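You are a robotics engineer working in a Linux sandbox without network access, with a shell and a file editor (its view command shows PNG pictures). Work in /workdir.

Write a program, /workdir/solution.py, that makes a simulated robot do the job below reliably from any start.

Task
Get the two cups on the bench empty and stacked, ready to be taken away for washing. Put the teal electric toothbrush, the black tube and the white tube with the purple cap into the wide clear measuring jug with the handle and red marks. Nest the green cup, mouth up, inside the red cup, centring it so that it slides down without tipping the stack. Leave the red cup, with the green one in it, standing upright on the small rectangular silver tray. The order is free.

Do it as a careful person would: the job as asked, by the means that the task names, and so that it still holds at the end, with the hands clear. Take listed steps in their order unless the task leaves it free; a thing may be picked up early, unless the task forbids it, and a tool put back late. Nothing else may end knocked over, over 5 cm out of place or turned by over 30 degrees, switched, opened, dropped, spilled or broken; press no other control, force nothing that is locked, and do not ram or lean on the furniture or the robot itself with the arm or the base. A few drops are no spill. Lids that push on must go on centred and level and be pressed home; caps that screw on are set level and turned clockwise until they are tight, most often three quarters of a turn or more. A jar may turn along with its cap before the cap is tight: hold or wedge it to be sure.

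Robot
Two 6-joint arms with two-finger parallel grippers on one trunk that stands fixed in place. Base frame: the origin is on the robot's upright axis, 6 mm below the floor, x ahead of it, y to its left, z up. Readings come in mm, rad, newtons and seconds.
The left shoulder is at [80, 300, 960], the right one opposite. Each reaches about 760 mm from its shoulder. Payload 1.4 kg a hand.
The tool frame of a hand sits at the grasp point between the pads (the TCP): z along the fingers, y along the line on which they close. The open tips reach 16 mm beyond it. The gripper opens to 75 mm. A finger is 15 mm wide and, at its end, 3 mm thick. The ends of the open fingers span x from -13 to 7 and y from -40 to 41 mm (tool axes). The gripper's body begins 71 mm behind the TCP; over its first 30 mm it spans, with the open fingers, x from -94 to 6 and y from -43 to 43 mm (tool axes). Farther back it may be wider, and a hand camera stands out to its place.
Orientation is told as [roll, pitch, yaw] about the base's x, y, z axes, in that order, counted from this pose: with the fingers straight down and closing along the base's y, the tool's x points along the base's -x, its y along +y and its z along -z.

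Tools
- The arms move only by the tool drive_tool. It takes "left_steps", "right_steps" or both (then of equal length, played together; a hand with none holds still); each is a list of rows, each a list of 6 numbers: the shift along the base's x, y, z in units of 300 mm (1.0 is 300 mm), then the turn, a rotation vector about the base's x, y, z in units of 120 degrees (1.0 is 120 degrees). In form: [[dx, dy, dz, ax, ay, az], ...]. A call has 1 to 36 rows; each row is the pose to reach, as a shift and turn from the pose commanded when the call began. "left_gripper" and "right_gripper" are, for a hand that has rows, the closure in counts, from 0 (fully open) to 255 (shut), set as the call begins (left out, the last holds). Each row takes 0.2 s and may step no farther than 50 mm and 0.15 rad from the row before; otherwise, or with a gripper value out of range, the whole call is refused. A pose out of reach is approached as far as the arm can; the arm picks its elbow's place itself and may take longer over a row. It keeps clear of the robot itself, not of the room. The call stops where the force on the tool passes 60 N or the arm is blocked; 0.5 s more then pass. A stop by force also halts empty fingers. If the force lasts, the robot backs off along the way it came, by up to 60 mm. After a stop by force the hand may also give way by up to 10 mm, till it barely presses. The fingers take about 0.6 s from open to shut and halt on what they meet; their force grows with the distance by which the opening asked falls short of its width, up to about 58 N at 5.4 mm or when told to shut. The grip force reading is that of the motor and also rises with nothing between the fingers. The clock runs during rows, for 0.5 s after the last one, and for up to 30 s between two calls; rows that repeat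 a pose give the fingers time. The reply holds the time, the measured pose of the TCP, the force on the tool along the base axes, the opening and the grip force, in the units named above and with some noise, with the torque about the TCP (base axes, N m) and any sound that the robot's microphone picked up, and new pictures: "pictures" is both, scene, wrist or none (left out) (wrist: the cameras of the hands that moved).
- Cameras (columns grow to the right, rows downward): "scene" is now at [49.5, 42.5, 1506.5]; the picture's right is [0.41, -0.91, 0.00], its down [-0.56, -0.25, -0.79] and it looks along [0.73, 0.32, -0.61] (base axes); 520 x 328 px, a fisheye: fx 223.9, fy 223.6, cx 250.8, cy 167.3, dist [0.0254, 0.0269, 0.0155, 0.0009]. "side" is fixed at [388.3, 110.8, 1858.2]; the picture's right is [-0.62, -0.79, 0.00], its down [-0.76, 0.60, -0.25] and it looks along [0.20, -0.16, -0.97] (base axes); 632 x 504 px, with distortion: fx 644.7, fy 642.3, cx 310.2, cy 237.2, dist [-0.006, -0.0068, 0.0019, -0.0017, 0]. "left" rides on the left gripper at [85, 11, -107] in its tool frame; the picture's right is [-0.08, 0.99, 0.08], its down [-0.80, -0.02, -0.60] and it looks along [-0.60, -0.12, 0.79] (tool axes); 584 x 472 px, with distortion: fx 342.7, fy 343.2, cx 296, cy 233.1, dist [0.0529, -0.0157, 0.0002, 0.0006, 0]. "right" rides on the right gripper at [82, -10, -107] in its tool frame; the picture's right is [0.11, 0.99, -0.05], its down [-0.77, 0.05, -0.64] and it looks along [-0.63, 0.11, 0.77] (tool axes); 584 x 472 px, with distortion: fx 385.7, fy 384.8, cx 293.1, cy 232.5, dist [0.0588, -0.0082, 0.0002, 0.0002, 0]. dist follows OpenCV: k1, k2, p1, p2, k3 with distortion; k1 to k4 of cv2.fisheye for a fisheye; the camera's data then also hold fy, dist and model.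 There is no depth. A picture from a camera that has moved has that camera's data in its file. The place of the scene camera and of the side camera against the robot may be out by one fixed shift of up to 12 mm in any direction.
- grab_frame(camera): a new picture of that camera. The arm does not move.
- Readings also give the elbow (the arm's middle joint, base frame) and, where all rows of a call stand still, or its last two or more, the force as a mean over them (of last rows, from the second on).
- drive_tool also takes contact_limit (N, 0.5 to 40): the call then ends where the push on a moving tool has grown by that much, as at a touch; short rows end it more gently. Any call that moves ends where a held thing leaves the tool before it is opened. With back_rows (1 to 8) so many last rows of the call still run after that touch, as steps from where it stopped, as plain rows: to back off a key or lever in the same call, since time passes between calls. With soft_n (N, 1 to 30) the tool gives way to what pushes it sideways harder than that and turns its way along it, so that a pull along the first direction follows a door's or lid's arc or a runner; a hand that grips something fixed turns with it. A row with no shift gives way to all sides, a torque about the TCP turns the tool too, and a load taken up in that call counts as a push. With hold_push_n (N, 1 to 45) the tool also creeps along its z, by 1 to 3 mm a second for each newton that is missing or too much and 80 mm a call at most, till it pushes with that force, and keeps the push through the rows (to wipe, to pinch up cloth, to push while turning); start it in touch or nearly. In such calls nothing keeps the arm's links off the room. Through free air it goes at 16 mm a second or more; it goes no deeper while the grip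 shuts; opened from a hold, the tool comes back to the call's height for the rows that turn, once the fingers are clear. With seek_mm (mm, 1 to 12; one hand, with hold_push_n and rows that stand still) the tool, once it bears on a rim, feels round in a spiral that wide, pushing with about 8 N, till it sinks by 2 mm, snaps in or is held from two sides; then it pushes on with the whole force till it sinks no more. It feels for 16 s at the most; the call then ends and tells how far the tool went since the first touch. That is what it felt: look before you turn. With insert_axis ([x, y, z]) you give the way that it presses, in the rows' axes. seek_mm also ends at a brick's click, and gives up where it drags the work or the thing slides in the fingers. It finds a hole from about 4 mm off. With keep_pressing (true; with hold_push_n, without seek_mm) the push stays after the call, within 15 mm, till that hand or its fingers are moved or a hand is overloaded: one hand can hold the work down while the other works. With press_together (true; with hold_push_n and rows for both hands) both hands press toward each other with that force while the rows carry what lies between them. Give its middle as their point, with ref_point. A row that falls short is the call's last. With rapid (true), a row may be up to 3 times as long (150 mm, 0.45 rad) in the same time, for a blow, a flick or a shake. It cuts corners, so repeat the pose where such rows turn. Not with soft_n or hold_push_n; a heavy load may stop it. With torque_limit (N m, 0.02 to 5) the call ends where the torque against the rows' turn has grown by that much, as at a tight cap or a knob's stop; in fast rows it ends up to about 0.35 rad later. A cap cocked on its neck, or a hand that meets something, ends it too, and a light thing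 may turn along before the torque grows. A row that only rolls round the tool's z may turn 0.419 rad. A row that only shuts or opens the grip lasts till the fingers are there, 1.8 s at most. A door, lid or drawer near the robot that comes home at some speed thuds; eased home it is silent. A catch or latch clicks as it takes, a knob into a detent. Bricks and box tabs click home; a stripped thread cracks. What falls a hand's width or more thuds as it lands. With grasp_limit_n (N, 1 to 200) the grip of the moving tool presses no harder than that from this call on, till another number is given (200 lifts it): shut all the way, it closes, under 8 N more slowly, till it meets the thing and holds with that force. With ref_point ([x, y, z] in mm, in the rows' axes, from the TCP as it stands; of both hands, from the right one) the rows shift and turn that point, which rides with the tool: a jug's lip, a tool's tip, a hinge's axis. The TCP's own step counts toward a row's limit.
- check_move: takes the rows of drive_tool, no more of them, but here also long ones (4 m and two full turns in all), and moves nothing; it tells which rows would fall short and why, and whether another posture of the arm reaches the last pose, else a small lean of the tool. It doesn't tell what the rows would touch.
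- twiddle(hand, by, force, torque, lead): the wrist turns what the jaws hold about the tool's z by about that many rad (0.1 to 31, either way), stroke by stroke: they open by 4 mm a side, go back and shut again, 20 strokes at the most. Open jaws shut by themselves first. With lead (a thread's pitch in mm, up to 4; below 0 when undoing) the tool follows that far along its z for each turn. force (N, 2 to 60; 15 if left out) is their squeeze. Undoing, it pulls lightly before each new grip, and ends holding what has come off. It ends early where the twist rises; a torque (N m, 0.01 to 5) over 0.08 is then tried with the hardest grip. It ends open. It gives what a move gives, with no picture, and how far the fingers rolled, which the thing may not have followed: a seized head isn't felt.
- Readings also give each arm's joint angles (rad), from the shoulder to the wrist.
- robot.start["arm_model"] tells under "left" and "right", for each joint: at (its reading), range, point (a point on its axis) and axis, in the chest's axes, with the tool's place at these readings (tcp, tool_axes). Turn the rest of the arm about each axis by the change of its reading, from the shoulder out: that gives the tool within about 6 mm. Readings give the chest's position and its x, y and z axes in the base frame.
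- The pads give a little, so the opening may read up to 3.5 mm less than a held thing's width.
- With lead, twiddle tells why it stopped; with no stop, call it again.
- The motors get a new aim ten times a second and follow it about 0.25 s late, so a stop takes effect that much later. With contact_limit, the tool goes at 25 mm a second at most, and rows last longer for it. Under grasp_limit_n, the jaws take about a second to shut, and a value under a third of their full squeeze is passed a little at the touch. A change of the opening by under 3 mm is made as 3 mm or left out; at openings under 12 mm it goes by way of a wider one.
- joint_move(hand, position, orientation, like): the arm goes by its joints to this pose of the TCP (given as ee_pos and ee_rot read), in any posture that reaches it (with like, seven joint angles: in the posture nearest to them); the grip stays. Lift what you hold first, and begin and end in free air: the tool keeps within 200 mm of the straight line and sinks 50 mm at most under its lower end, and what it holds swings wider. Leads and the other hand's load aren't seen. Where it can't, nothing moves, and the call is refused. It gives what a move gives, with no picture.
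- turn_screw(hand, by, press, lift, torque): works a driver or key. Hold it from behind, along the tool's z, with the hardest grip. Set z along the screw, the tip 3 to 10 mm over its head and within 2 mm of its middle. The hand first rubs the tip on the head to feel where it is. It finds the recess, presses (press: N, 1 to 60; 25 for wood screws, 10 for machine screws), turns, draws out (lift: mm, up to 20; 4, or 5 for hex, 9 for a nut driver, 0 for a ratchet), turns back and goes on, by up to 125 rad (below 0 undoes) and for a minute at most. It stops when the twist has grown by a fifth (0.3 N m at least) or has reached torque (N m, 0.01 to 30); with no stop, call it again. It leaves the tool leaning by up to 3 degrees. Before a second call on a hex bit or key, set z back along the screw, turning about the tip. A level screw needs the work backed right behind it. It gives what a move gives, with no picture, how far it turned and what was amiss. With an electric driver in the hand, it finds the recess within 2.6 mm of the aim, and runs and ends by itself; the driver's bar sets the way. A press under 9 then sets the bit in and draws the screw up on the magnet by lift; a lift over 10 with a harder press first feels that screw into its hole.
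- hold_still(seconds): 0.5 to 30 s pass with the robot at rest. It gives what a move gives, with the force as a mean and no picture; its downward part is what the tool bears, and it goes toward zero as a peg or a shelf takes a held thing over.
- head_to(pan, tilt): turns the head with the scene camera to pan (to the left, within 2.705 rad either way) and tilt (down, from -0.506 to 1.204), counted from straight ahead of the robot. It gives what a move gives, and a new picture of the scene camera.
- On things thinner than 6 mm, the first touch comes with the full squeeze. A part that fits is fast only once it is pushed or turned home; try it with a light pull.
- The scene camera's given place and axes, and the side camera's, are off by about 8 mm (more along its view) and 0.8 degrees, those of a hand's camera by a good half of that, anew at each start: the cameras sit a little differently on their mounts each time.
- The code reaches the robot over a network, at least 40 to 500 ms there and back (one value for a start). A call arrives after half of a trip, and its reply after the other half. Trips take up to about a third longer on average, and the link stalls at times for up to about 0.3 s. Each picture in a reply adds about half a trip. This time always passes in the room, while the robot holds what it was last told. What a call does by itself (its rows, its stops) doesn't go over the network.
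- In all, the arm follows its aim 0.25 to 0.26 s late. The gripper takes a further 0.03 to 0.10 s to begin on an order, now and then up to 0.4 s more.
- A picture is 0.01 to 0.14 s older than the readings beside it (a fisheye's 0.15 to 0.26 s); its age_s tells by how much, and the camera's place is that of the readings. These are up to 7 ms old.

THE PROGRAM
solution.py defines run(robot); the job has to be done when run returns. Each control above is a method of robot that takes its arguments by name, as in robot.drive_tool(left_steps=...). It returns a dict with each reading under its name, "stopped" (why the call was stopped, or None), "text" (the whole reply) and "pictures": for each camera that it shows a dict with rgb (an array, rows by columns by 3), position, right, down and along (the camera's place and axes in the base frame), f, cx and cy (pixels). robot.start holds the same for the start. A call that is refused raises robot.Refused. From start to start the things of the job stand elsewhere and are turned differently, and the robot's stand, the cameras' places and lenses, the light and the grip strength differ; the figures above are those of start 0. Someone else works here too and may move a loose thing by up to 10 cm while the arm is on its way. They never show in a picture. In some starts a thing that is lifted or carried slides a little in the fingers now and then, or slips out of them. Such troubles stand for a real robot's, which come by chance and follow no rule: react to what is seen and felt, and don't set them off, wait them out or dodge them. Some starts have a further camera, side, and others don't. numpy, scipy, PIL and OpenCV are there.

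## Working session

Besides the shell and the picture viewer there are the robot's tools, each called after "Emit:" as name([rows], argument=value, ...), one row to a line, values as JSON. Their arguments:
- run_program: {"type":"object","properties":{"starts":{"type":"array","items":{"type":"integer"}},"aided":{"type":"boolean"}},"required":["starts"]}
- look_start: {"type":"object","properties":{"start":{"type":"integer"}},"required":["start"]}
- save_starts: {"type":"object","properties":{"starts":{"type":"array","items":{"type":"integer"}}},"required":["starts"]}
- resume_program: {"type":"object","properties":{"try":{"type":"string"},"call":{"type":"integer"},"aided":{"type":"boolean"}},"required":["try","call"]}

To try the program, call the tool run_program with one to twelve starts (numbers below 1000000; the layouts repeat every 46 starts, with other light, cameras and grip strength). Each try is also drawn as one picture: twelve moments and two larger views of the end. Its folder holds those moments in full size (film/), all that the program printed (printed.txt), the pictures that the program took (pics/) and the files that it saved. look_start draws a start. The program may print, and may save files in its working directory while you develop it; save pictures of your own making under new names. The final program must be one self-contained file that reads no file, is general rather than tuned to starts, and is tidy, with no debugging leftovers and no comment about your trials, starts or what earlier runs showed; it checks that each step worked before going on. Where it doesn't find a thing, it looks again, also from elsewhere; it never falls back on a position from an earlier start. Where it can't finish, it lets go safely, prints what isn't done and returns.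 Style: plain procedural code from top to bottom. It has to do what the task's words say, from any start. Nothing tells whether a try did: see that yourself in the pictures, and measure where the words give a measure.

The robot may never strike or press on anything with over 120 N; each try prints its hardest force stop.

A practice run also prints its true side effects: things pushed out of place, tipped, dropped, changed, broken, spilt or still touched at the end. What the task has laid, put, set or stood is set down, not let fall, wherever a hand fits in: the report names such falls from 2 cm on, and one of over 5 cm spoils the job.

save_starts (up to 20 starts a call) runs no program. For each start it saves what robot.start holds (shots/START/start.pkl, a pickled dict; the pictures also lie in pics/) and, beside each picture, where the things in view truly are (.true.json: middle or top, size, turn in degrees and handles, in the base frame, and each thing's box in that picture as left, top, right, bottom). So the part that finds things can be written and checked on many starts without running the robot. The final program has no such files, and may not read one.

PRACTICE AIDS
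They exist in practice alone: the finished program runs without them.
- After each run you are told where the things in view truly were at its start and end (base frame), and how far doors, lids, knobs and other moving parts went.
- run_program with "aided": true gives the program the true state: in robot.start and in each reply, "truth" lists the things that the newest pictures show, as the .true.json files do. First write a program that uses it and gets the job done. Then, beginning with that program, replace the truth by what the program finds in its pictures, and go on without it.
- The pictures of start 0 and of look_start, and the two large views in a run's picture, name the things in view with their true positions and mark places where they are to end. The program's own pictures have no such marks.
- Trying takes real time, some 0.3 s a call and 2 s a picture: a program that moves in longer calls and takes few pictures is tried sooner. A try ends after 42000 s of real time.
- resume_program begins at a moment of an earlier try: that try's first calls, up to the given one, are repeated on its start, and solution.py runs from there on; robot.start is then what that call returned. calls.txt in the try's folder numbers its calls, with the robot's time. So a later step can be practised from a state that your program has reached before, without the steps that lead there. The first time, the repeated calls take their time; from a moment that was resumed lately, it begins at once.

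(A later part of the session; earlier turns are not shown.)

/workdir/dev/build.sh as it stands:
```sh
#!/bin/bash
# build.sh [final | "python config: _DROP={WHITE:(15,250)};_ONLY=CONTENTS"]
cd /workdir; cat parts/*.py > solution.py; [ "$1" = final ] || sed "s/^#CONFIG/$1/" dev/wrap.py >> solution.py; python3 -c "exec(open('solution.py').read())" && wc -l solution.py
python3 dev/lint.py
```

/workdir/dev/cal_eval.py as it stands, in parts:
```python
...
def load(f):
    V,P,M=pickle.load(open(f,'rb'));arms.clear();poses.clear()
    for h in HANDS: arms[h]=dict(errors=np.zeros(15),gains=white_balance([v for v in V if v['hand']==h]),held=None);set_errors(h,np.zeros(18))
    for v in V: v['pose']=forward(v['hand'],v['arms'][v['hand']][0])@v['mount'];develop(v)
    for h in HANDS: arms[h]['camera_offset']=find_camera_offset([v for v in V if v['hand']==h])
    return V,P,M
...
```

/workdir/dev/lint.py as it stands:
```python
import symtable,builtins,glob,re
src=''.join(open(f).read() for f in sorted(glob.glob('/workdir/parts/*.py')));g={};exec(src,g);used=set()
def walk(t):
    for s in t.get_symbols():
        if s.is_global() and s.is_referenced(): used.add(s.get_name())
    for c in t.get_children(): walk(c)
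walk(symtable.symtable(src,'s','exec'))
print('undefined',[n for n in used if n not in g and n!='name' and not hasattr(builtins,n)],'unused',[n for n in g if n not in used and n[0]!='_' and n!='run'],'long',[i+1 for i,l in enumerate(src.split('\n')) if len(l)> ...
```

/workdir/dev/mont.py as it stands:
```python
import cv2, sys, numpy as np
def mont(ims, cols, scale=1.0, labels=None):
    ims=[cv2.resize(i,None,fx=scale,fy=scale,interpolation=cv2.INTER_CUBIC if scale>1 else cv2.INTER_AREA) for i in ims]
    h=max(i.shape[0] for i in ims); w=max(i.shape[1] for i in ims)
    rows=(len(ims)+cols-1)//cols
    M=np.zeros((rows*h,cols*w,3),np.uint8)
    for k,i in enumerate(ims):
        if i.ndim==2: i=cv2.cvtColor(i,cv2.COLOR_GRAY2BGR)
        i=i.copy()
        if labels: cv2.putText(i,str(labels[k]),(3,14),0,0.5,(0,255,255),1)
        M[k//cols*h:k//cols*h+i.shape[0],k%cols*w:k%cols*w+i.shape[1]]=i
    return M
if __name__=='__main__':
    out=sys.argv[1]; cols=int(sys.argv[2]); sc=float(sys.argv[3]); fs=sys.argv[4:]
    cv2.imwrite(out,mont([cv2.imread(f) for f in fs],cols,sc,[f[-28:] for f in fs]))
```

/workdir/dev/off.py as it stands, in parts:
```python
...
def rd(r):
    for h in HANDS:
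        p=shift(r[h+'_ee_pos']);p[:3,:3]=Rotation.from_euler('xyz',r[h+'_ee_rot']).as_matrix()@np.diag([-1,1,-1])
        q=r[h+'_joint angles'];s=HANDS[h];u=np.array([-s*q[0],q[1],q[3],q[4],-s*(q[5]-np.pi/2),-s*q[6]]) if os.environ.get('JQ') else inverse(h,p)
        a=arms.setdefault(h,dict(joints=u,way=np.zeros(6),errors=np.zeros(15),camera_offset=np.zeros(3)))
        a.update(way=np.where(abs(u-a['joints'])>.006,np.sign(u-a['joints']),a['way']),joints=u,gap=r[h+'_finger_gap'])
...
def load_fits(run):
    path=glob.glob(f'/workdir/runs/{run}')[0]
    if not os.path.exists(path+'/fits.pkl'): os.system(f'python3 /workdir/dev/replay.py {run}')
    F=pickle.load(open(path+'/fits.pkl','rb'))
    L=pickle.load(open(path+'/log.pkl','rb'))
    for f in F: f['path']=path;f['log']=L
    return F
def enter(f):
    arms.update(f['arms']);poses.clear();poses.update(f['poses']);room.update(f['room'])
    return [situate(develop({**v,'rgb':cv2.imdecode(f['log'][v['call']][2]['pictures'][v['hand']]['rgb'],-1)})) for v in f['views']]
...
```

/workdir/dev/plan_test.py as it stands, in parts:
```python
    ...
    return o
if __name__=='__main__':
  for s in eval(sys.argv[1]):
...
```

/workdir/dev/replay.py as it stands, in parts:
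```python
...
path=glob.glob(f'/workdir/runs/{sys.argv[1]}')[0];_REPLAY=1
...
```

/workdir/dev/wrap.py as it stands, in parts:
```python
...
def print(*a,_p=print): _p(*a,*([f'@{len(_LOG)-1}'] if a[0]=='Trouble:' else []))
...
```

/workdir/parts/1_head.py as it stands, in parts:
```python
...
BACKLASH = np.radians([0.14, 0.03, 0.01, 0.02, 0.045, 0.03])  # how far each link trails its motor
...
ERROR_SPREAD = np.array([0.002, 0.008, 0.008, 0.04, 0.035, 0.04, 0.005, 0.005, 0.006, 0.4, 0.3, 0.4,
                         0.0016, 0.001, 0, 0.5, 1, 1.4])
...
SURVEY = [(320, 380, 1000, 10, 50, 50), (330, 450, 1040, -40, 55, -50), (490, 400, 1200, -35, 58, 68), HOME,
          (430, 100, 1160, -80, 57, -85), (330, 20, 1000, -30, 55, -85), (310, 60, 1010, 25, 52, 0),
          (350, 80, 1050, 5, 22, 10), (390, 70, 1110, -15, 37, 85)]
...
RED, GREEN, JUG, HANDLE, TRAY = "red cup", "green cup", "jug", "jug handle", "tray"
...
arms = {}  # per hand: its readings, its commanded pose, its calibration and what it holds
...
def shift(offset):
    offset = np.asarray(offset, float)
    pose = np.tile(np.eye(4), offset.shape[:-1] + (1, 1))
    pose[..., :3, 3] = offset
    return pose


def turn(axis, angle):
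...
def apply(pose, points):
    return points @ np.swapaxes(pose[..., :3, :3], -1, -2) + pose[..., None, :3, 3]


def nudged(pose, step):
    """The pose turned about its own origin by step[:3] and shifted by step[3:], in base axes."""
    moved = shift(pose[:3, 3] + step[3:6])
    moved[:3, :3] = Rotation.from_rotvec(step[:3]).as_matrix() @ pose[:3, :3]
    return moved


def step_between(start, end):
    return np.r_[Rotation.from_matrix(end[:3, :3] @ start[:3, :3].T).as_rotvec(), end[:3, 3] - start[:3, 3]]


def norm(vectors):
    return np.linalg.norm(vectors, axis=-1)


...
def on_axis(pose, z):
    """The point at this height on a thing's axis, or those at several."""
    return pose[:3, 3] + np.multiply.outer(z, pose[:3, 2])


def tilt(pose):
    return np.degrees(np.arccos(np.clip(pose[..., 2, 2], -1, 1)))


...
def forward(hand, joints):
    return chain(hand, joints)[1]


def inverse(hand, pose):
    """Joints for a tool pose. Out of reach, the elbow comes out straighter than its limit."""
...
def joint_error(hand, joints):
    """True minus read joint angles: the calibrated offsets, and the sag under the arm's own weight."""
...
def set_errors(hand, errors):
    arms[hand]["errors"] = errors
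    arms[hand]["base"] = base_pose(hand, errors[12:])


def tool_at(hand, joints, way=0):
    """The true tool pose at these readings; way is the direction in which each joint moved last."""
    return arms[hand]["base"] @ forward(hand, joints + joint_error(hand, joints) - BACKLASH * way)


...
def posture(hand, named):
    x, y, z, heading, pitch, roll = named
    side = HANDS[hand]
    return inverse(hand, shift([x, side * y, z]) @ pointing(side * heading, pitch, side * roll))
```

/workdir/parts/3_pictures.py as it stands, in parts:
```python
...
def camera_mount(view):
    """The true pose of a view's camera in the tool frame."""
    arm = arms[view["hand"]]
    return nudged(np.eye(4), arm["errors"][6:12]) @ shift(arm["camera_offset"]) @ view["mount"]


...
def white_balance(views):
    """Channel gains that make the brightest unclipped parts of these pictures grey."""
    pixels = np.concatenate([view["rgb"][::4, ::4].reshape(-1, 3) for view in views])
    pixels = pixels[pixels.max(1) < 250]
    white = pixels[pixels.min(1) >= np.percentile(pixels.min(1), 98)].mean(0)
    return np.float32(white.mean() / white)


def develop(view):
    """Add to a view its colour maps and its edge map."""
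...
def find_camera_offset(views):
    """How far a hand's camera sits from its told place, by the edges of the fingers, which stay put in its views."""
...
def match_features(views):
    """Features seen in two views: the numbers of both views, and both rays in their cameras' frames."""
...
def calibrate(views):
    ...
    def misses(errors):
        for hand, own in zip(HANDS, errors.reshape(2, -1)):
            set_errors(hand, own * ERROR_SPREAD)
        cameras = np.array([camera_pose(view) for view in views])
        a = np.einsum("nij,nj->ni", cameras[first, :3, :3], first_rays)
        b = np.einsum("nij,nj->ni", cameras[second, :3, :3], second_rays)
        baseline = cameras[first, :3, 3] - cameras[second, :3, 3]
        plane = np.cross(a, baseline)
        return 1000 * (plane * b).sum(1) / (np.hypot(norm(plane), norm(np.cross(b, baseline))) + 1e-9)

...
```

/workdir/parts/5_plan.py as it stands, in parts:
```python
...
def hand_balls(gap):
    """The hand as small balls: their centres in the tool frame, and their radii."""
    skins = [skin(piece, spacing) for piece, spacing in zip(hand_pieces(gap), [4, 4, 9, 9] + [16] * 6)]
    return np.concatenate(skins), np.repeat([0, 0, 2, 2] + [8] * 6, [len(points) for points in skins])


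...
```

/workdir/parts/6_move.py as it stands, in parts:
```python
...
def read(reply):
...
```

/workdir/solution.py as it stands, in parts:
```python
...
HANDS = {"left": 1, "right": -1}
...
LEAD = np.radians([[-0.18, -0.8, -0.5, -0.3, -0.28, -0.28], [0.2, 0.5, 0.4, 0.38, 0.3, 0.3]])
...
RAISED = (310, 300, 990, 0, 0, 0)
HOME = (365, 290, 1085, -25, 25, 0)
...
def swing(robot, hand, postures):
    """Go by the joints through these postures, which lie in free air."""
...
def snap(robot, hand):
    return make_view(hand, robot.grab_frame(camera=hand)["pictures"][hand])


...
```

```bash
cd /workdir && dev/build.sh; cat > /tmp/t.py <<'E'
exec(open('/workdir/dev/off.py').read())
F=load_fits('030_start35')
f0=[f for f in F if f['call']==312 and f['name']==RED][0];enter(f0);hold=arms['right']['hold']
print(step_between(np.eye(4),arms['right']['base'])*[57.3,57.3,57.3,1,1,1],apply(arms['right']['base'],np.array([[60,-300,960.]]))-[60,-300,960])
for g,w,r in pickle.load(open('runs/031_start35/probe.pkl','rb')):
    p=shift(r['right_ee_pos']);p[:3,:3]=Rotation.from_euler('xyz',r['right_ee_rot']).as_matrix()*[-1,1,-1];q=inverse('right',p)
    t=[t for t in r.get('truth') or [] if t['name']=='red cup']
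    c=tool_at('right',q,w)@np.linalg.inv(hold)
    if t: print(np.degrees(q[:4]).round(),turn('z',-q[0])[:3,:3]@(on_axis(c,47.5)-t[0]['centre']),round(np.degrees(np.arctan2(c[1,0],c[0,0]))-t[0]['yaw'],1),t[0]['tilt'],round(tilt(c),1),turn('z',-q[0])[:3,:3]@r['right_ft_force'])
E
python3 /tmp/t.py | sed 's/  */ /g'
```

```text
1706 solution.py
undefined [] unused ['build_edges'] long []
[-0.1 -1.1 -0.3 -4.5 -2.1 0.3] [[-23.6 -0.9 1.7]]
[37. 60. 41. 18.] [-7.8 14.6 6.7] -68.6 2 1.6 [ 5.9 -0.2 -0.4]
[37. 58. 47. 15.] [-5.2 11.7 6.1] -68.6 1 1.3 [ 2.3 -0.5 -2. ]
[37. 54. 53. 12.] [-3.3 8.3 4.5] -68.3 1 1.2 [ 9. -0.2 -0.7]
[37. 50. 60. 10.] [-0.3 4.1 2.4] -69.1 1 0.8 [ 8.7 -0.1 -0.1]
[37. 45. 69. 6.] [ 2.3 -1. 0.8] -68.9 1 0.7 [ 6.6 0.4 -0.1]
[37. 40. 79. 2.] [2.1 0.1 0.2] -69.6 1 0.8 [ 5.5 -0. -1.3]
[37. 50. 60. 9.] [-0.9 1.6 2.3] -69.0 2 1.4 [-8.4 0.4 -1.1]
[37. 60. 42. 17.] [-7.3 12.7 7.5] -68.3 3 2.4 [-10.6 -0.7 -2.2]
[45. 60. 42. 17.] [-4.8 14.3 5.7] -68.7 3 2.0 [ 3.1 -0.4 0.1]
[45. 58. 47. 15.] [-3.2 10.5 4.8] -69.0 2 1.1 [ 9. -0.4 0.5]
[45. 54. 52. 13.] [-2.2 6.9 2.8] -69.2 1 0.7 [ 9.3 -1.2 -0.4]
[45. 50. 61. 9.] [1.5 0.2 1.3] -69.0 2 0.9 [ 9. 0.1 -1.3]
[45. 45. 70. 5.] [ 1.4 -1. 0.9] -70.1 1 0.7 [ 7.4 -0.6 -0.3]
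[45. 40. 79. 2.] [ 1.7 -1.2 0.1] -69.9 1 0.3 [ 6.6 -1.4 -1.3]
[45. 49. 61. 9.] [ 1.1 -1.8 1.5] -70.0 2 1.5 [-8.3 0. -1.5]
[45. 60. 41. 18.] [-5.6 11.9 6.6] -69.2 3 2.0 [-4.3 0.5 -1.3]
[33. 60. 43. 16.] [-8.8 15.2 7.5] -68.8 2 1.5 [ 7.6 -0.6 0.2]
[33. 57. 48. 14.] [-7.2 13.7 6.7] -68.8 3 1.7 [ 7.3 -0.1 0.2]
[33. 54. 52. 13.] [-5.3 12.7 5.6] -68.4 2 0.9 [ 7.2 -0.4 -1.1]
[33. 50. 60. 10.] [-2.8 8. 2.9] -69.4 2 0.9 [ 8.2 -1.1 -0.4]
[33. 45. 70. 6.] [0.7 3.6 1.3] -69.3 2 0.7 [ 7.8 -0. -1.5]
[33. 40. 79. 2.] [ 1.1 2.9 -0. ] -69.0 2 0.5 [ 5.4 -0.6 -0.6]
[33. 49. 61. 9.] [-2. 5.3 3.5] -68.9 3 1.7 [-6.7 -0.4 -1.6]
[33. 59. 43. 16.] [-8.7 15.7 7.7] -68.4 3 2.3 [-9. 0.2 -1.1]
[37. 49. 38. 33.] [-9.1 14.2 6.3] -68.8 2 1.2 [ 0.4 0.6 -1.6]
[37. 44. 47. 29.] [-5.6 7.7 3.3] -69.8 2 0.8 [7.4 0. 1.3]
[37. 39. 58. 23.] [0.5 0.1 1.2] -69.7 2 0.9 [ 8.1 -0.5 1.4]
[37. 27. 79. 14.] [-0.6 -0.7 -0. ] -69.6 2 1.0 [6.6 0.3 1.2]
[ 37. 12. 101. 7.] [ 0.3 0.1 -0. ] -69.6 3 1.1 [ 4.3 -0.3 0.1]
[37. 48. 38. 33.] [-9.7 12.5 6.6] -68.9 3 1.4 [-8.4 -0.3 -3.4]
[25. 49. 39. 32.] [-12. 14.4 8.1] -68.8 2 1.2 [5. 0.5 1.7]
[25. 45. 46. 30.] [-8.1 12.8 5.7] -68.7 2 1.0 [ 7.9 -0. 1.7]
[25. 39. 59. 23.] [-3.6 6.1 1.9] -69.8 2 1.1 [ 8.6 -0.3 0.9]
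[25. 27. 79. 14.] [-0.7 2.3 0.1] -69.6 3 1.2 [ 6.6 -0.3 0.2]
[ 25. 12. 101. 7.] [-0.4 2.2 0.1] -69.7 3 1.3 [ 3.7 -1. 0.8]
[25. 48. 39. 32.] [-13.1 14.5 7.9] -68.8 3 1.6 [-8.5 1.2 -3.6]
[12. 49. 37. 34.] [-14.5 13.2 8.7] -68.7 3 1.5 [1.7 0.2 2.4]
[12. 45. 47. 29.] [-10.6 11.2 5.6] -68.9 3 1.3 [ 7.9 -0.4 1.4]
[12. 38. 59. 23.] [-5.7 6.3 3.1] -70.1 3 1.3 [ 6.8 -0.6 1. ]
[12. 27. 79. 14.] [-1.4 2.1 0.5] -69.9 3 1.5 [ 5.7 -0.2 1.7]
[ 12. 12. 101. 7.] [-1.8 2.3 -0.7] -69.9 4 1.6 [ 4.4 -0.8 -0.4]
[12. 48. 38. 33.] [-14.5 12.9 9.2] -69.0 4 1.7 [-2. 1.1 -0.9]
```

```bash
cd /workdir && cat > dev/satfit.py <<'E'
exec(open('/workdir/dev/off.py').read())
from scipy.optimize import least_squares
F=load_fits('030_start35')
f0=[f for f in F if f['call']==312 and f['name']==RED][0];enter(f0);hold=arms['right']['hold'];h='right';E0=arms[h]['errors'].copy()
Q=[];W=[];T=[]
for g,w,r in pickle.load(open('runs/031_start35/probe.pkl','rb')):
    p=shift(r['right_ee_pos']);p[:3,:3]=Rotation.from_euler('xyz',r['right_ee_rot']).as_matrix()*[-1,1,-1]
    Q.append(inverse(h,p));W.append(w);T.append([t for t in r['truth'] if t['name']=='red cup'][0]['centre'])
Q,W,T=map(np.array,(Q,W,T))
def lin(q,B,eps=1e-3):
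    return (inverse(h,(np.eye(4)+eps*(B-np.eye(4)))@forward(h,q))-q)/eps
def model(x,var,nrm):
    e=E0.copy();e[0]=x[0];set_errors(h,e);B=arms[h]['base']
    clip=lambda d:d*np.minimum(1,x[1]/np.linalg.norm(d,nrm,axis=-1))[:,None]
    q=Q+joint_error(h,Q)-BACKLASH*W
    if var=='read': qt=q+clip(lin(q,B))
    elif var=='exact': qt=q+clip(inverse(h,B@forward(h,q))-q)
    elif var=='true':
        qt=q
        for _ in range(12): qt=q+clip(lin(qt,B))
    elif var=='exact_true':
        qt=q
        for _ in range(12): qt=q-clip(inverse(h,np.linalg.inv(B)@forward(h,qt))-qt)
    c=forward(h,qt)@shift(x[2:5])@np.linalg.inv(hold)
    return (turn('z',-Q[:,0])[:,:3,:3]@(c[:,:3,3]+47.5*c[:,:3,2]-T)[...,None])[...,0]-np.linspace(0,1,len(Q))[:,None]*[x[5],0,0]
np.set_printoptions(precision=3)
for var in('read','exact','true','exact_true'):
    for nrm in(np.inf,2):
        r=least_squares(lambda x:model(x,var,nrm).ravel(),[-.02,.18,0,0,0,0],x_scale=[.01,.05,1,1,1,1])
        print(var,nrm,r.x,r.fun.reshape(-1,3).std(0))
E
python3 dev/satfit.py
```

```text
read inf [-0.033  0.159  0.06   0.456  0.102 -2.486] [0.479 1.728 0.98 ]
read 2 [-0.035  0.21   0.011  0.499  0.378 -2.561] [0.659 1.781 1.047]
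exact inf [-0.04   0.139  2.398  0.162 -1.303 -3.659] [0.675 1.47  1.215]
exact 2 [-0.045  0.193  2.478 -0.007 -0.958 -3.823] [0.993 1.562 1.403]
true inf [-0.034  0.132  2.672 -0.245 -2.156 -3.942] [0.697 1.43  0.912]
true 2 [-0.039  0.184  2.798 -0.547 -1.639 -4.117] [0.998 1.508 1.195]
exact_true inf [-0.026  0.141  1.331 -0.117 -1.682 -2.907] [0.531 1.667 0.768]
exact_true 2 [-0.029  0.189  1.448 -0.214 -1.316 -3.073] [0.769 1.7   0.777]
```

```bash
cd /workdir && cat > /tmp/t.py <<'E'
exec(open('/workdir/dev/off.py').read())
for n in SURVEY: print(n,np.degrees(posture('left',n)))
EXT=[]
for el in (60,50,42,36,31,27):
    sh=44-(el-13.75)/2;EXT.append([10,sh,el,135-sh-el,28,75])
for el in (50,40,33,28):
    sh=46-(el-13.75)/2;EXT.append([-30,sh,el,130-sh-el,-15,-70])
print()
mount=nudged(np.eye(4),np.zeros(6));mount[:3,2]=[-.6,-.12,.79];mount[:3,3]=[85,11,-107]
for q in [np.degrees(posture('left',SURVEY[2]))]+EXT:
    T=forward('left',np.radians(q));C=T@mount;print(np.array(q),T[:3,3],C[:3,3]+C[:3,2]*(830-C[2,3])/C[2,2],apply(T,hand_balls(75)[0])[:,2].min().round())
E
python3 /tmp/t.py
```

```text
(320, 380, 1000, 10, 50, 50) [ 10.  -39.5 140.4  29.1  -0.   50. ]
(330, 450, 1040, -40, 55, -50) [51.7 11.7 88.9 81.9 55.  43. ]
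(490, 400, 1200, -35, 58, 68) [ 25.5  12.3  57.   72.4  47.6 111.2]
(365, 290, 1085, -25, 25, 0) [ 0.6 -0.8 81.5 76.5 10.5 23.5]
(430, 100, 1160, -80, 57, -85) [ -8.3  27.8  45.7  80.6  52.8 -26.3]
(330, 20, 1000, -30, 55, -85) [-44.9 -16.2 136.5   5.7 -12.1 -93.7]
(310, 60, 1010, 25, 52, 0) [-61.3   9.9  93.7  71.7 -51.8 -83.9]
(350, 80, 1050, 5, 22, 10) [-40.5  16.1  69.6  78.5 -15.5 -33.4]
(390, 70, 1110, -15, 37, 85) [-47.7   8.2  75.6  63.9 -19.   57.8]

[ 25.5  12.3  57.   72.4  47.6 111.2] [ 490.  400. 1200.] [ 774.6 -627.7  830. ] 1158.0
[10.  20.9 60.  54.1 28.  75. ] [ 568.1  348.4 1126.4] [1087.3 -583.   830. ] 1090.0
[10.  25.9 50.  59.1 28.  75. ] [ 579.6  350.4 1137.1] [1118.2 -615.4  830. ] 1101.0
[10.  29.9 42.  63.1 28.  75. ] [ 587.1  351.7 1143.8] [1137.5 -635.4  830. ] 1108.0
[10.  32.9 36.  66.1 28.  75. ] [ 591.5  352.5 1147.6] [1148.9 -646.9  830. ] 1111.0
[10.  35.4 31.  68.6 28.  75. ] [ 594.5  353.  1150. ] [1156.2 -654.1  830. ] 1114.0
[10.  37.4 27.  70.6 28.  75. ] [ 596.4  353.4 1151.5] [1160.7 -658.4  830. ] 1115.0
[-30.   27.9  50.   52.1 -15.  -70. ] [ 536.8   28.3 1134.2] [2351.9  542.2  830. ] 1096.0
[-30.   32.9  40.   57.1 -15.  -70. ] [ 545.    23.6 1141.9] [2405.8  550.7  830. ] 1103.0
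[-30.   36.4  33.   60.6 -15.  -70. ] [ 549.3   21.1 1145.7] [2432.7  554.7  830. ] 1107.0
[-30.   38.9  28.   63.1 -15.  -70. ] [ 551.6   19.8 1147.6] [2446.5  556.6  830. ] 1109.0
```

```bash
cd /workdir && cat parts/*.py > solution.py && cat >> solution.py <<'E'


import pickle
def run(robot):
    for hand in HANDS:
        arms[hand] = dict(way=np.zeros(6),push=np.zeros(6),lead=LEAD,held=None)
        set_errors(hand,np.zeros(18))
    read(robot.start)
    for hand, arm in arms.items():
        arm.update(goal=arm["joints"], aim=forward(hand, arm["joints"]))
    for named, hand in itertools.product((RAISED, HOME), HANDS):
        swing(robot, hand, [posture(hand, named)])
    EXT=[]
    for el in (58,48,40,34,29):
        sh=44-(el-13.75)/2;EXT.append([10,sh,el,140-sh-el,22,85])
    for el in (50,40,34,29):
        sh=45-(el-13.75)/2;EXT.append([-40,sh,el,138-sh-el,-15,-100])
    views=[]
    for hand,s in HANDS.items():
        for q in [posture(hand,n) for n in SURVEY+[HOME]]+list(np.radians(EXT)*[s,1,1,1,s,s]):
            try: swing(robot,hand,[q])
            except Trouble as t: print(hand,np.degrees(q),t)
            views.append(snap(robot,hand))
        swing(robot, hand, [posture(hand, HOME)])
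    pickle.dump(views,open('probe.pkl','wb'))
E
```

```text
(no output)
```

Emit:
run_program(starts=[35,29,12,30], aided=true)

```text
start 35: the program ran to its end; ended at 278 s after 94 calls; force stops 0; side effects: none; picture: runs/032_start35/film.png
truly, at the start (base frame, mm): electric toothbrush middle [547.0, -86.0, 935.0], turned 105.0 degrees; measuring jug middle [583.0, -395.0, 899.0], turned -147.0 degrees; face wash tube middle [662.0, -123.0, 927.0], turned 85.0 degrees; hair gel tube middle [593.0, -219.0, 889.0], turned 5.0 degrees; rinse mug middle [547.0, -86.0, 869.0], turned 105.0 degrees; red cup middle [662.0, -123.0, 874.0], turned 85.0 degrees; jewellery tray middle [602.0, 132.0, 835.0], turned 84.0 degrees; gold bangle middle [631.0, 350.0, 832.0], turned 86.0 degrees; silver locket middle [636.0, 430.0, 833.0], turned 86.0 degrees; wide middle drawer middle [575.0, -153.0, 723.0], slid to 38.7 (shut 0.0, open 240.0); toothbrush head middle [554.0, -84.0, 1032.0], turned to 0.0 degrees (shut 0.0, open 360.0); lipstick cap middle [701.0, -269.0, 878.0], turned -63.0 degrees; lipstick middle [701.0, -269.0, 860.0], turned -63.0 degrees; polish drawer middle [646.0, 346.0, 705.0], slid to 0.0 (shut 0.0, open 240.0); brush drawer middle [603.0, 349.0, 555.0], slid to 43.8 (shut 0.0, open 240.0); eye pencil middle [569.0, 285.0, 523.0], turned -96.0 degrees
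truly, at the end (base frame, mm): electric toothbrush middle [547.0, -86.0, 935.0], turned 105.0 degrees; measuring jug middle [583.0, -395.0, 899.0], turned -147.0 degrees; face wash tube middle [662.0, -123.0, 927.0], turned 85.0 degrees; hair gel tube middle [593.0, -219.0, 889.0], turned 5.0 degrees; rinse mug middle [547.0, -86.0, 869.0], turned 105.0 degrees; red cup middle [662.0, -123.0, 874.0], turned 85.0 degrees; jewellery tray middle [602.0, 132.0, 835.0], turned 84.0 degrees; toothbrush head middle [554.0, -84.0, 1032.0], turned to 0.0 degrees (shut 0.0, open 360.0); gold bangle middle [631.0, 350.0, 832.0], turned 86.0 degrees; lipstick cap middle [701.0, -269.0, 878.0], turned -63.0 degrees; silver locket middle [636.0, 430.0, 833.0], turned 86.0 degrees; lipstick middle [701.0, -269.0, 860.0], turned -63.0 degrees; wide middle drawer middle [575.0, -153.0, 723.0], slid to 38.7 (shut 0.0, open 240.0)
truly, parts that move: wide middle drawer slides from 0 (shut) to 240 (open) mm: 38.7 at the start, 38.7 to 38.7 on the way, 38.7 at the end; toothbrush head turns from 0 (shut) to 360 (open) degrees: 0 at the start, 0 to 0 on the way, 0 at the end; polish drawer slides from 0 (shut) to 240 (open) mm: 0 at the start, 0 to 0 on the way, 0 at the end; brush drawer slides from 0 (shut) to 240 (open) mm: 43.8 at the start, 43.8 to 43.8 on the way, 43.8 at the end; roller drawer slides from 0 (shut) to 240 (open) mm: 31.7 at the start, 31.7 to 31.7 on the way, 31.7 at the end; toothbrush button slides from 0 (shut) to 3 (open) mm: -0 at the start, -0 to -0 on the way, -0 at the end

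start 29: the program ran to its end; ended at 288 s after 94 calls; force stops 0; side effects: none; picture: runs/032_start29/film.png
truly, at the start (base frame, mm): electric toothbrush middle [504.0, 133.0, 936.0], turned 105.0 degrees; measuring jug middle [637.0, -161.0, 900.0], turned 105.0 degrees; face wash tube middle [649.0, 92.0, 927.0], turned 96.0 degrees; hair gel tube middle [485.0, 64.0, 890.0], turned 120.0 degrees; rinse mug middle [504.0, 133.0, 870.0], turned 105.0 degrees; red cup middle [649.0, 92.0, 875.0], turned 96.0 degrees; jewellery tray middle [490.0, 296.0, 835.0], turned 77.0 degrees; toothbrush button middle [521.0, 137.0, 927.0], slid to -0.0 (shut 0.0, open 3.0); toothbrush head middle [511.0, 135.0, 1032.0], turned to 0.0 degrees (shut 0.0, open 360.0); gold bangle middle [575.0, 468.0, 832.0], turned 92.0 degrees; polish drawer middle [551.0, 464.0, 705.0], slid to 39.2 (shut 0.0, open 240.0); silver locket middle [573.0, 547.0, 833.0], turned 92.0 degrees; wide middle drawer middle [607.0, -37.0, 724.0], slid to 0.0 (shut 0.0, open 240.0); roller drawer middle [624.0, -539.0, 705.0], slid to 0.0 (shut 0.0, open 240.0); lipstick cap middle [761.0, -152.0, 878.0], turned -88.0 degrees; lipstick middle [761.0, -152.0, 861.0], turned -88.0 degrees
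truly, at the end (base frame, mm): electric toothbrush middle [504.0, 133.0, 936.0], turned 105.0 degrees; measuring jug middle [637.0, -161.0, 900.0], turned 105.0 degrees; face wash tube middle [649.0, 92.0, 927.0], turned 96.0 degrees; hair gel tube middle [485.0, 64.0, 890.0], turned 120.0 degrees; rinse mug middle [504.0, 133.0, 870.0], turned 105.0 degrees; red cup middle [649.0, 92.0, 875.0], turned 96.0 degrees; jewellery tray middle [490.0, 296.0, 835.0], turned 77.0 degrees; toothbrush head middle [511.0, 135.0, 1032.0], turned to 0.0 degrees (shut 0.0, open 360.0); toothbrush button middle [521.0, 137.0, 927.0], slid to -0.0 (shut 0.0, open 3.0); gold bangle middle [575.0, 468.0, 832.0], turned 92.0 degrees; silver locket middle [573.0, 547.0, 833.0], turned 92.0 degrees
truly, parts that move: toothbrush button slides from 0 (shut) to 3 (open) mm: -0 at the start, -0 to -0 on the way, -0 at the end; toothbrush head turns from 0 (shut) to 360 (open) degrees: 0 at the start, 0 to 0 on the way, 0 at the end; polish drawer slides from 0 (shut) to 240 (open) mm: 39.2 at the start, 39.2 to 39.2 on the way, 39.2 at the end; wide middle drawer slides from 0 (shut) to 240 (open) mm: 0 at the start, 0 to 0 on the way, 0 at the end; roller drawer slides from 0 (shut) to 240 (open) mm: 0 at the start, 0 to 0 on the way, 0 at the end; hair dryer switch turns from 0 (shut) to 50 (open) degrees: -0 at the start, -0 to -0 on the way, -0 at the end

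start 12: the program ran to its end; ended at 299 s after 94 calls; force stops 0; side effects: none; picture: runs/032_start12/film.png
truly, at the start (base frame, mm): electric toothbrush middle [539.0, 30.0, 938.0], turned 101.0 degrees; measuring jug middle [566.0, -249.0, 902.0], turned -173.0 degrees; face wash tube middle [650.0, 14.0, 930.0], turned 73.0 degrees; hair gel tube middle [545.0, -89.0, 892.0], turned 92.0 degrees; rinse mug middle [539.0, 30.0, 872.0], turned 101.0 degrees; red cup middle [650.0, 14.0, 877.0], turned 73.0 degrees; jewellery tray middle [594.0, 156.0, 838.0], turned 6.0 degrees; gold bangle middle [623.0, 346.0, 835.0], turned 86.0 degrees; silver locket middle [628.0, 426.0, 836.0], turned 86.0 degrees; polish drawer middle [638.0, 342.0, 708.0], slid to 0.0 (shut 0.0, open 240.0); wide middle drawer middle [568.0, -157.0, 726.0], slid to 37.8 (shut 0.0, open 240.0); toothbrush head middle [547.0, 32.0, 1035.0], turned to 0.0 degrees (shut 0.0, open 360.0); brush drawer middle [638.0, 342.0, 558.0], slid to 0.0 (shut 0.0, open 240.0); water beaker middle [815.0, 297.0, 895.0], turned 86.0 degrees; lipstick cap middle [748.0, -288.0, 881.0], turned -94.0 degrees; lipstick middle [748.0, -288.0, 863.0], turned -94.0 degrees
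truly, at the end (base frame, mm): electric toothbrush middle [539.0, 30.0, 938.0], turned 101.0 degrees; measuring jug middle [566.0, -249.0, 902.0], turned -173.0 degrees; face wash tube middle [650.0, 14.0, 930.0], turned 73.0 degrees; hair gel tube middle [545.0, -89.0, 892.0], turned 92.0 degrees; rinse mug middle [539.0, 30.0, 872.0], turned 101.0 degrees; red cup middle [650.0, 14.0, 877.0], turned 73.0 degrees; jewellery tray middle [594.0, 156.0, 838.0], turned 6.0 degrees; toothbrush head middle [547.0, 32.0, 1035.0], turned to 0.0 degrees (shut 0.0, open 360.0); toothbrush button middle [557.0, 34.0, 930.0], slid to -0.0 (shut 0.0, open 3.0); gold bangle middle [623.0, 346.0, 835.0], turned 86.0 degrees; silver locket middle [628.0, 426.0, 836.0], turned 86.0 degrees; lipstick cap middle [748.0, -288.0, 881.0], turned -94.0 degrees; wide middle drawer middle [568.0, -157.0, 726.0], slid to 37.8 (shut 0.0, open 240.0)
truly, parts that move: polish drawer slides from 0 (shut) to 240 (open) mm: 0 at the start, 0 to 0 on the way, 0 at the end; wide middle drawer slides from 0 (shut) to 240 (open) mm: 37.8 at the start, 37.8 to 37.8 on the way, 37.8 at the end; toothbrush head turns from 0 (shut) to 360 (open) degrees: 0 at the start, 0 to 0 on the way, 0 at the end; brush drawer slides from 0 (shut) to 240 (open) mm: 0 at the start, 0 to 0 on the way, 0 at the end; toothbrush button slides from 0 (shut) to 3 (open) mm: -0 at the start, -0 to -0 on the way, -0 at the end; hair dryer switch turns from 0 (shut) to 50 (open) degrees: -0 at the start, -0 to -0 on the way, -0 at the end; roller drawer slides from 0 (shut) to 240 (open) mm: 26.8 at the start, 26.8 to 26.8 on the way, 26.8 at the end

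start 30: the program ran to its end; ended at 305 s after 94 calls; force stops 0; side effects: none; picture: runs/032_start30/film.png
truly, at the start (base frame, mm): electric toothbrush middle [537.0, -13.0, 925.0], turned 78.0 degrees; measuring jug middle [633.0, -220.0, 889.0], turned 103.0 degrees; face wash tube middle [665.0, -57.0, 916.0], turned 100.0 degrees; hair gel tube middle [489.0, -137.0, 879.0], turned 171.0 degrees; rinse mug middle [537.0, -13.0, 859.0], turned 78.0 degrees; red cup middle [665.0, -57.0, 864.0], turned 100.0 degrees; jewellery tray middle [714.0, 120.0, 824.0], turned 71.0 degrees; gold bangle middle [641.0, 314.0, 821.0], turned 85.0 degrees; silver locket middle [648.0, 394.0, 822.0], turned 85.0 degrees; wide middle drawer middle [609.0, -190.0, 713.0], slid to 0.0 (shut 0.0, open 240.0); polish drawer middle [656.0, 310.0, 695.0], slid to 0.0 (shut 0.0, open 240.0); toothbrush head middle [544.0, -14.0, 1021.0], turned to 0.0 degrees (shut 0.0, open 360.0); lipstick cap middle [749.0, -323.0, 868.0], turned -95.0 degrees; lipstick middle [749.0, -323.0, 850.0], turned -95.0 degrees; red nail tips middle [767.0, -400.0, 830.0], turned -95.0 degrees; brush drawer middle [656.0, 310.0, 545.0], slid to 0.0 (shut 0.0, open 240.0)
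truly, at the end (base frame, mm): electric toothbrush middle [537.0, -13.0, 925.0], turned 78.0 degrees; measuring jug middle [633.0, -220.0, 889.0], turned 103.0 degrees; face wash tube middle [665.0, -57.0, 916.0], turned 100.0 degrees; hair gel tube middle [489.0, -137.0, 879.0], turned 171.0 degrees; rinse mug middle [537.0, -13.0, 859.0], turned 78.0 degrees; red cup middle [665.0, -57.0, 864.0], turned 100.0 degrees; jewellery tray middle [714.0, 120.0, 824.0], turned 71.0 degrees; toothbrush head middle [544.0, -14.0, 1021.0], turned to 0.0 degrees (shut 0.0, open 360.0); toothbrush button middle [554.0, -16.0, 916.0], slid to -0.0 (shut 0.0, open 3.0); gold bangle middle [641.0, 314.0, 821.0], turned 85.0 degrees; silver locket middle [648.0, 394.0, 822.0], turned 85.0 degrees; lipstick cap middle [749.0, -323.0, 868.0], turned -95.0 degrees
truly, parts that move: wide middle drawer slides from 0 (shut) to 240 (open) mm: 0 at the start, 0 to 0 on the way, 0 at the end; polish drawer slides from 0 (shut) to 240 (open) mm: 0 at the start, 0 to 0 on the way, 0 at the end; toothbrush head turns from 0 (shut) to 360 (open) degrees: 0 at the start, 0 to 0 on the way, 0 at the end; brush drawer slides from 0 (shut) to 240 (open) mm: 0 at the start, 0 to 0 on the way, 0 at the end; toothbrush button slides from 0 (shut) to 3 (open) mm: -0 at the start, -0 to -0 on the way, -0 at the end
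```

```bash
cd /workdir && dev/build.sh >/dev/null; cat > dev/satfit2.py <<'E'
exec(open('/workdir/dev/off.py').read())
def lin(h,q,B,eps=1e-3): return (inverse(h,(np.eye(4)+eps*(B-np.eye(4)))@forward(h,q))-q)/eps
def true_q(h,Q,W,var,lim,nrm):
    B=arms[h]['base'];clip=lambda d:d*np.minimum(1,lim/np.linalg.norm(d,nrm,axis=-1))[...,None]
    q=Q+joint_error(h,Q)-BACKLASH*W
    if var=='read': return q+clip(lin(h,q,B))
    if var=='exact': return q+clip(inverse(h,B@forward(h,q))-q)
    qt=q
    for _ in range(8): qt=q+clip(lin(h,qt,B)) if var=='true' else q-clip(inverse(h,np.linalg.inv(B)@forward(h,qt))-qt)
    return qt
def load(s):
    V=pickle.load(open(f'runs/032_start{s}/probe.pkl','rb'));f=f'runs/032_start{s}/m.pkl'
    for h in HANDS: arms[h]=dict(errors=np.zeros(18))
    if not os.path.exists(f):
        o={}
        for h in HANDS:
            own=[v for v in V if v['hand']==h][:9];arms[h]['gains']=white_balance(own);o[h]=find_camera_offset([develop(dict(v)) for v in own])
        pickle.dump((o,match_features(V)),open(f,'wb'))
    o,M=pickle.load(open(f,'rb'))
    for h in HANDS: arms[h]['camera_offset']=o[h]
    return V,M
def solve(V,M,tool,extra=0,sp0=.04,g0=None,tols=(56,34,22,14,8,5.5,4,3,2)):
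    first,second,ra,rb=M;SP=ERROR_SPREAD.copy();SP[0]=sp0
    I={h:[i for i,v in enumerate(V) if v['hand']==h] for h in HANDS}
    Q={h:np.array([V[i]['arms'][h][0] for i in I[h]]) for h in HANDS};W={h:np.array([V[i]['way'] for i in I[h]]) for h in HANDS}
    def misses(x):
        C=np.zeros((len(V),4,4))
        for h,own in zip(HANDS,x[:36].reshape(2,-1)):
            set_errors(h,own*SP);C[I[h]]=tool(h,Q[h],W[h],x[36:])@camera_mount(V[I[h][0]])
        a=np.einsum('nij,nj->ni',C[first,:3,:3],ra);b=np.einsum('nij,nj->ni',C[second,:3,:3],rb);base=C[first,:3,3]-C[second,:3,3];pl=np.cross(a,base)
        return 1000*(pl*b).sum(1)/(np.hypot(norm(pl),norm(np.cross(b,base)))+1e-9)
    g=np.zeros(36+extra);Id=np.eye(len(g))
    if g0 is not None: g[:36]=g0[:36]
    for tol in tols:
        m=misses(g);S=np.array([(misses(g+1e-3*a)-m)/1e-3 for a in Id])
        for _ in range(8):
            w=S/(tol**2+m**2)**1.5;st=-np.linalg.solve(w@S.T+Id,w@m+g);g,m=g+st,m+st@S
    m=misses(g);return g,(1/np.sqrt(4+m*m)).sum()-g@g/2,Q,W
if __name__=='__main__':
  for s in map(int,sys.argv[1:]):
    V,M=load(s);k=np.arange(len(M[0]))%3==0;M=[m[k] for m in M]
    def free(h,Q,W,x):
        d=np.zeros(Q.shape);y=x.reshape(2,9,4)[list(HANDS).index(h)];d[10:,:4]=y*[.02,.01,0,.01]+y[:,2:3]*.05*np.array([0,-.49,1,-.51])
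        return forward(h,true_q(h,Q,W,'true' if arms[h]['errors'][3]<0 else 'read',.145,np.inf)+d)
    g,c,Q,W=solve(V,M,free,72,.002);print('start',s,len(M[0]),'free',round(c))
    for h in HANDS:
        print(h,np.degrees(arms[h]['errors'][:6]))
        if abs(arms[h]['errors'][3])>.04:
          T=free(h,Q[h],W[h],g[36:]);T0=tool_at(h,Q[h],W[h]);q=Q[h]+joint_error(h,Q[h])
          for i in range(10,19): print('  ',np.degrees(Q[h][i,[0,2]]).round(),'lin',np.degrees(lin(h,q[i],arms[h]['base'])[2]).round(1),'got',np.degrees(inverse(h,T[i])-q[i])[2].round(1),'dev',turn('z',-q[i,0])[:3,:3]@(T[i]-T0[i])[:3,3])
E
(python3 dev/satfit2.py 35 29 > /tmp/o1 & python3 dev/satfit2.py 12 30 > /tmp/o2; wait); cat /tmp/o1 /tmp/o2 | sed 's/  */ /g'
```

```text
start 35 9204 free 3878
left [-0. 0.1 0.3 -2.3 -1.4 -1. ]
right [-0.3 0.2 -0.6 -5.2 -1.3 -0. ]
 [-10. 58.] lin 9.7 got 8.9 dev [-1.3 -0.6 0.3]
 [-10. 49.] lin 12.0 got 10.4 dev [ 0.2 -0.1 -0.6]
 [-10. 41.] lin 15.6 got 10.4 dev [ 6.8 -2.4 -3.4]
 [-10. 34.] lin 20.7 got 10.6 dev [11.9 -4.5 -5.4]
 [-10. 30.] lin 25.2 got 10.2 dev [14.6 -5.6 -6.1]
 [40. 50.] lin 9.6 got 8.5 dev [ 0.3 1.9 -0.3]
 [40. 40.] lin 13.0 got 11.1 dev [ 3.1 -0.2 -3.5]
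 [41. 33.] lin 17.6 got 10.1 dev [ 8.7 -7.9 -4.4]
 [40. 28.] lin 23.4 got 11.2 dev [ 12.3 -13. -6.5]
start 29 7416 free 3191
left [-0. -0.1 0.2 0.5 -2.2 2.2]
right [ 0. -0.5 0.4 3.1 1.8 0.3]
 [-10. 58.] lin -4.4 got -4.9 dev [-0.3 1.3 0.6]
 [-10. 49.] lin -5.6 got -6.5 dev [-0.2 1. 0.5]
 [-10. 41.] lin -7.2 got -7.1 dev [-0.6 1.3 -1. ]
 [-10. 34.] lin -9.2 got -7.4 dev [-2.7 1.5 -0.8]
 [-10. 30.] lin -11.5 got -7.7 dev [-4.8 0.8 -1.8]
 [40. 50.] lin -4.7 got -6.0 dev [ 0.3 -0.1 1.3]
 [40. 40.] lin -6.5 got -7.9 dev [-0.2 0.4 0.9]
 [40. 34.] lin -8.3 got -8.2 dev [-1. 0.2 -0.1]
 [40. 28.] lin -11.2 got -7.0 dev [-4.2 1.9 -1.2]
start 12 8194 free 3437
left [-0. -0. -0.4 4.3 0.5 -2.2]
 [10. 58.] lin -4.1 got -3.9 dev [-1. -0.2 0.2]
 [10. 48.] lin -5.2 got -5.1 dev [-1.1 -0. 0.4]
 [10. 41.] lin -6.6 got -6.9 dev [-1.2 -0.5 0.2]
 [10. 35.] lin -8.3 got -7.6 dev [-1.9 -0.4 0. ]
 [10. 29.] lin -11.3 got -8.4 dev [-4.3 -1.2 -0.9]
 [-40. 50.] lin -1.8 got -1.7 dev [-0.4 0.5 0. ]
 [-40. 40.] lin -2.4 got -2.0 dev [-1. 0.8 0.2]
 [-40. 35.] lin -3.0 got -2.1 dev [-1. 0.7 -0.2]
 [-40. 30.] lin -3.9 got -1.9 dev [-1.4 0.9 -0.5]
right [ 0.1 0.1 0.4 -6.7 1.8 -2.4]
 [-10. 58.] lin 10.9 got 9.4 dev [ 0.3 -1. -0.2]
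 [-10. 47.] lin 14.2 got 9.6 dev [ 6.8 -1.4 -3.4]
 [-10. 39.] lin 18.6 got 10.2 dev [11.9 -1.5 -6.1]
 [-10. 33.] lin 24.0 got 10.1 dev [16.1 -1.8 -7.9]
 [-10. 28.] lin 31.2 got 10.3 dev [19. -1.3 -9.8]
 [40. 51.] lin 7.6 got 6.3 dev [ 1.1 1.1 -2.5]
 [40. 40.] lin 10.6 got 9.4 dev [ 0.6 1.2 -4.3]
 [40. 35.] lin 13.0 got 9.4 dev [ 6.2 1.1 -8.2]
 [40. 26.] lin 21.9 got 9.5 dev [10.9 -7.2 -9.4]
start 30 8063 free 3548
left [ 0. -0.3 -0.1 -3.2 1.4 -1.8]
 [10. 58.] lin 5.0 got 5.0 dev [-0.7 -0.4 -0.6]
 [10. 48.] lin 6.3 got 5.4 dev [-0.3 0.4 0.5]
 [10. 41.] lin 7.9 got 8.0 dev [-1.5 0.1 -0.7]
 [10. 33.] lin 11.0 got 8.3 dev [ 1.9 0.2 -1.6]
 [10. 29.] lin 13.7 got 7.7 dev [ 4.5 0.1 -2.9]
 [-40. 51.] lin 6.0 got 6.8 dev [-0.5 -1.1 -1.9]
 [-40. 40.] lin 8.4 got 9.3 dev [-0.7 -0.5 -2.7]
 [-40. 34.] lin 10.5 got 11.1 dev [-0.9 -0.6 -2.4]
 [-40. 29.] lin 13.9 got 10.5 dev [ 3.9 -0.7 -4.2]
right [-0. -0.7 -0.3 4.4 -1.5 -1.1]
 [-10. 58.] lin -4.3 got -4.4 dev [-0.5 0.6 -0.3]
 [-10. 48.] lin -5.6 got -5.7 dev [-0.8 0.5 -0. ]
 [-10. 40.] lin -7.3 got -7.8 dev [-0.3 0.4 -0.9]
 [-10. 35.] lin -9.0 got -6.6 dev [-3.9 0.6 -0.8]
 [-10. 29.] lin -12.2 got -7.4 dev [-5.7 0.7 -1.9]
 [40. 50.] lin -3.0 got -3.0 dev [-0.1 -0. -1.1]
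 [40. 41.] lin -3.9 got -4.5 dev [-0. -0. -0.4]
 [40. 35.] lin -5.0 got -4.7 dev [-0.3 0.1 -0.9]
 [40. 31.] lin -6.3 got -5.8 dev [-0.7 0.2 -1. ]
```

```bash
cd /workdir && cat > /tmp/t.py <<'E'
__name__='x';exec(open('/workdir/dev/satfit2.py').read())
for s in map(int,sys.argv[1:]):
    V,M=load(s);k=np.arange(len(M[0]))%4==0;M=[m[k] for m in M]
    g0,c0,_,_=solve(V,M,lambda h,Q,W,x:tool_at(h,Q,W),0,.002);g0[[0,18]]=0
    for var in('read','exact','exact_true'):
        o=[]
        for nrm,lim in((np.inf,.13),(np.inf,.15),(np.inf,.17),(2,.18),(2,.2)):
            g,c,_,_=solve(V,M,lambda h,Q,W,x:forward(h,true_q(h,Q,W,var,lim,nrm)),0,.025,g0,(8,4,2,2))
            o.append(f"{c-c0:.0f} {np.degrees([arms[h]['errors'][0] for h in HANDS])}")
        print(s,var,' | '.join(o),flush=True)
E
(python3 /tmp/t.py 35 29 > /tmp/o1 & python3 /tmp/t.py 12 30 > /tmp/o2; wait); cat /tmp/o1 /tmp/o2 | sed 's/  */ /g'
```

```text
35 read 500 [-0.4 -1.9] | 502 [-0.3 -1.9] | 500 [-0.2 -1.9] | 477 [-0.3 -2.2] | 485 [-0.4 -2.1]
35 exact 533 [-0. -2.5] | 532 [-0. -2.5] | 527 [-0. -2.6] | 484 [-0. -2.8] | 500 [-0. -2.9]
35 exact_true 485 [ 0. -1.4] | 496 [ 0. -1.5] | 496 [-0. -1.5] | 454 [-0. -1.5] | 471 [-0. -1.5]
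29 read 64 [-0.3 0.6] | 62 [-0.3 0.6] | 59 [-0.3 0.7] | 63 [-0.3 0.6] | 60 [-0.3 0.7]
29 exact 51 [-0. 0.4] | 57 [0. 0.4] | 62 [0. 0.5] | 57 [0. 0.4] | 61 [0. 0.5]
29 exact_true 66 [0. 0.6] | 66 [0. 0.6] | 66 [0. 0.6] | 66 [0. 0.6] | 66 [0. 0.6]
12 read 469 [0. 0.1] | 508 [-0.3 0.1] | 517 [-1.1 0.2] | 478 [-0.4 0. ] | 502 [-1.1 0.1]
12 exact 427 [ 0.2 -0.1] | 453 [ 0.1 -0.1] | 490 [-0.2 0. ] | 394 [ 0.1 -0.3] | 454 [-0.3 -0.2]
12 exact_true 442 [0.1 0.3] | 445 [0.1 0.4] | 463 [-0.3 0.4] | 413 [0.1 0.3] | 449 [-0.3 0.3]
30 read 231 [ 0.4 -0.2] | 232 [ 0.3 -0.2] | 223 [ 0.3 -0.2] | 233 [ 0.3 -0.2] | 228 [ 0.3 -0.2]
30 exact 219 [ 0.3 -0.3] | 220 [ 0.3 -0.3] | 216 [ 0.4 -0.2] | 217 [ 0.3 -0.3] | 217 [ 0.4 -0.2]
30 exact_true 227 [ 0.3 -0.3] | 228 [ 0.3 -0.3] | 222 [ 0.2 -0.2] | 229 [ 0.3 -0.3] | 229 [ 0.2 -0.2]
```

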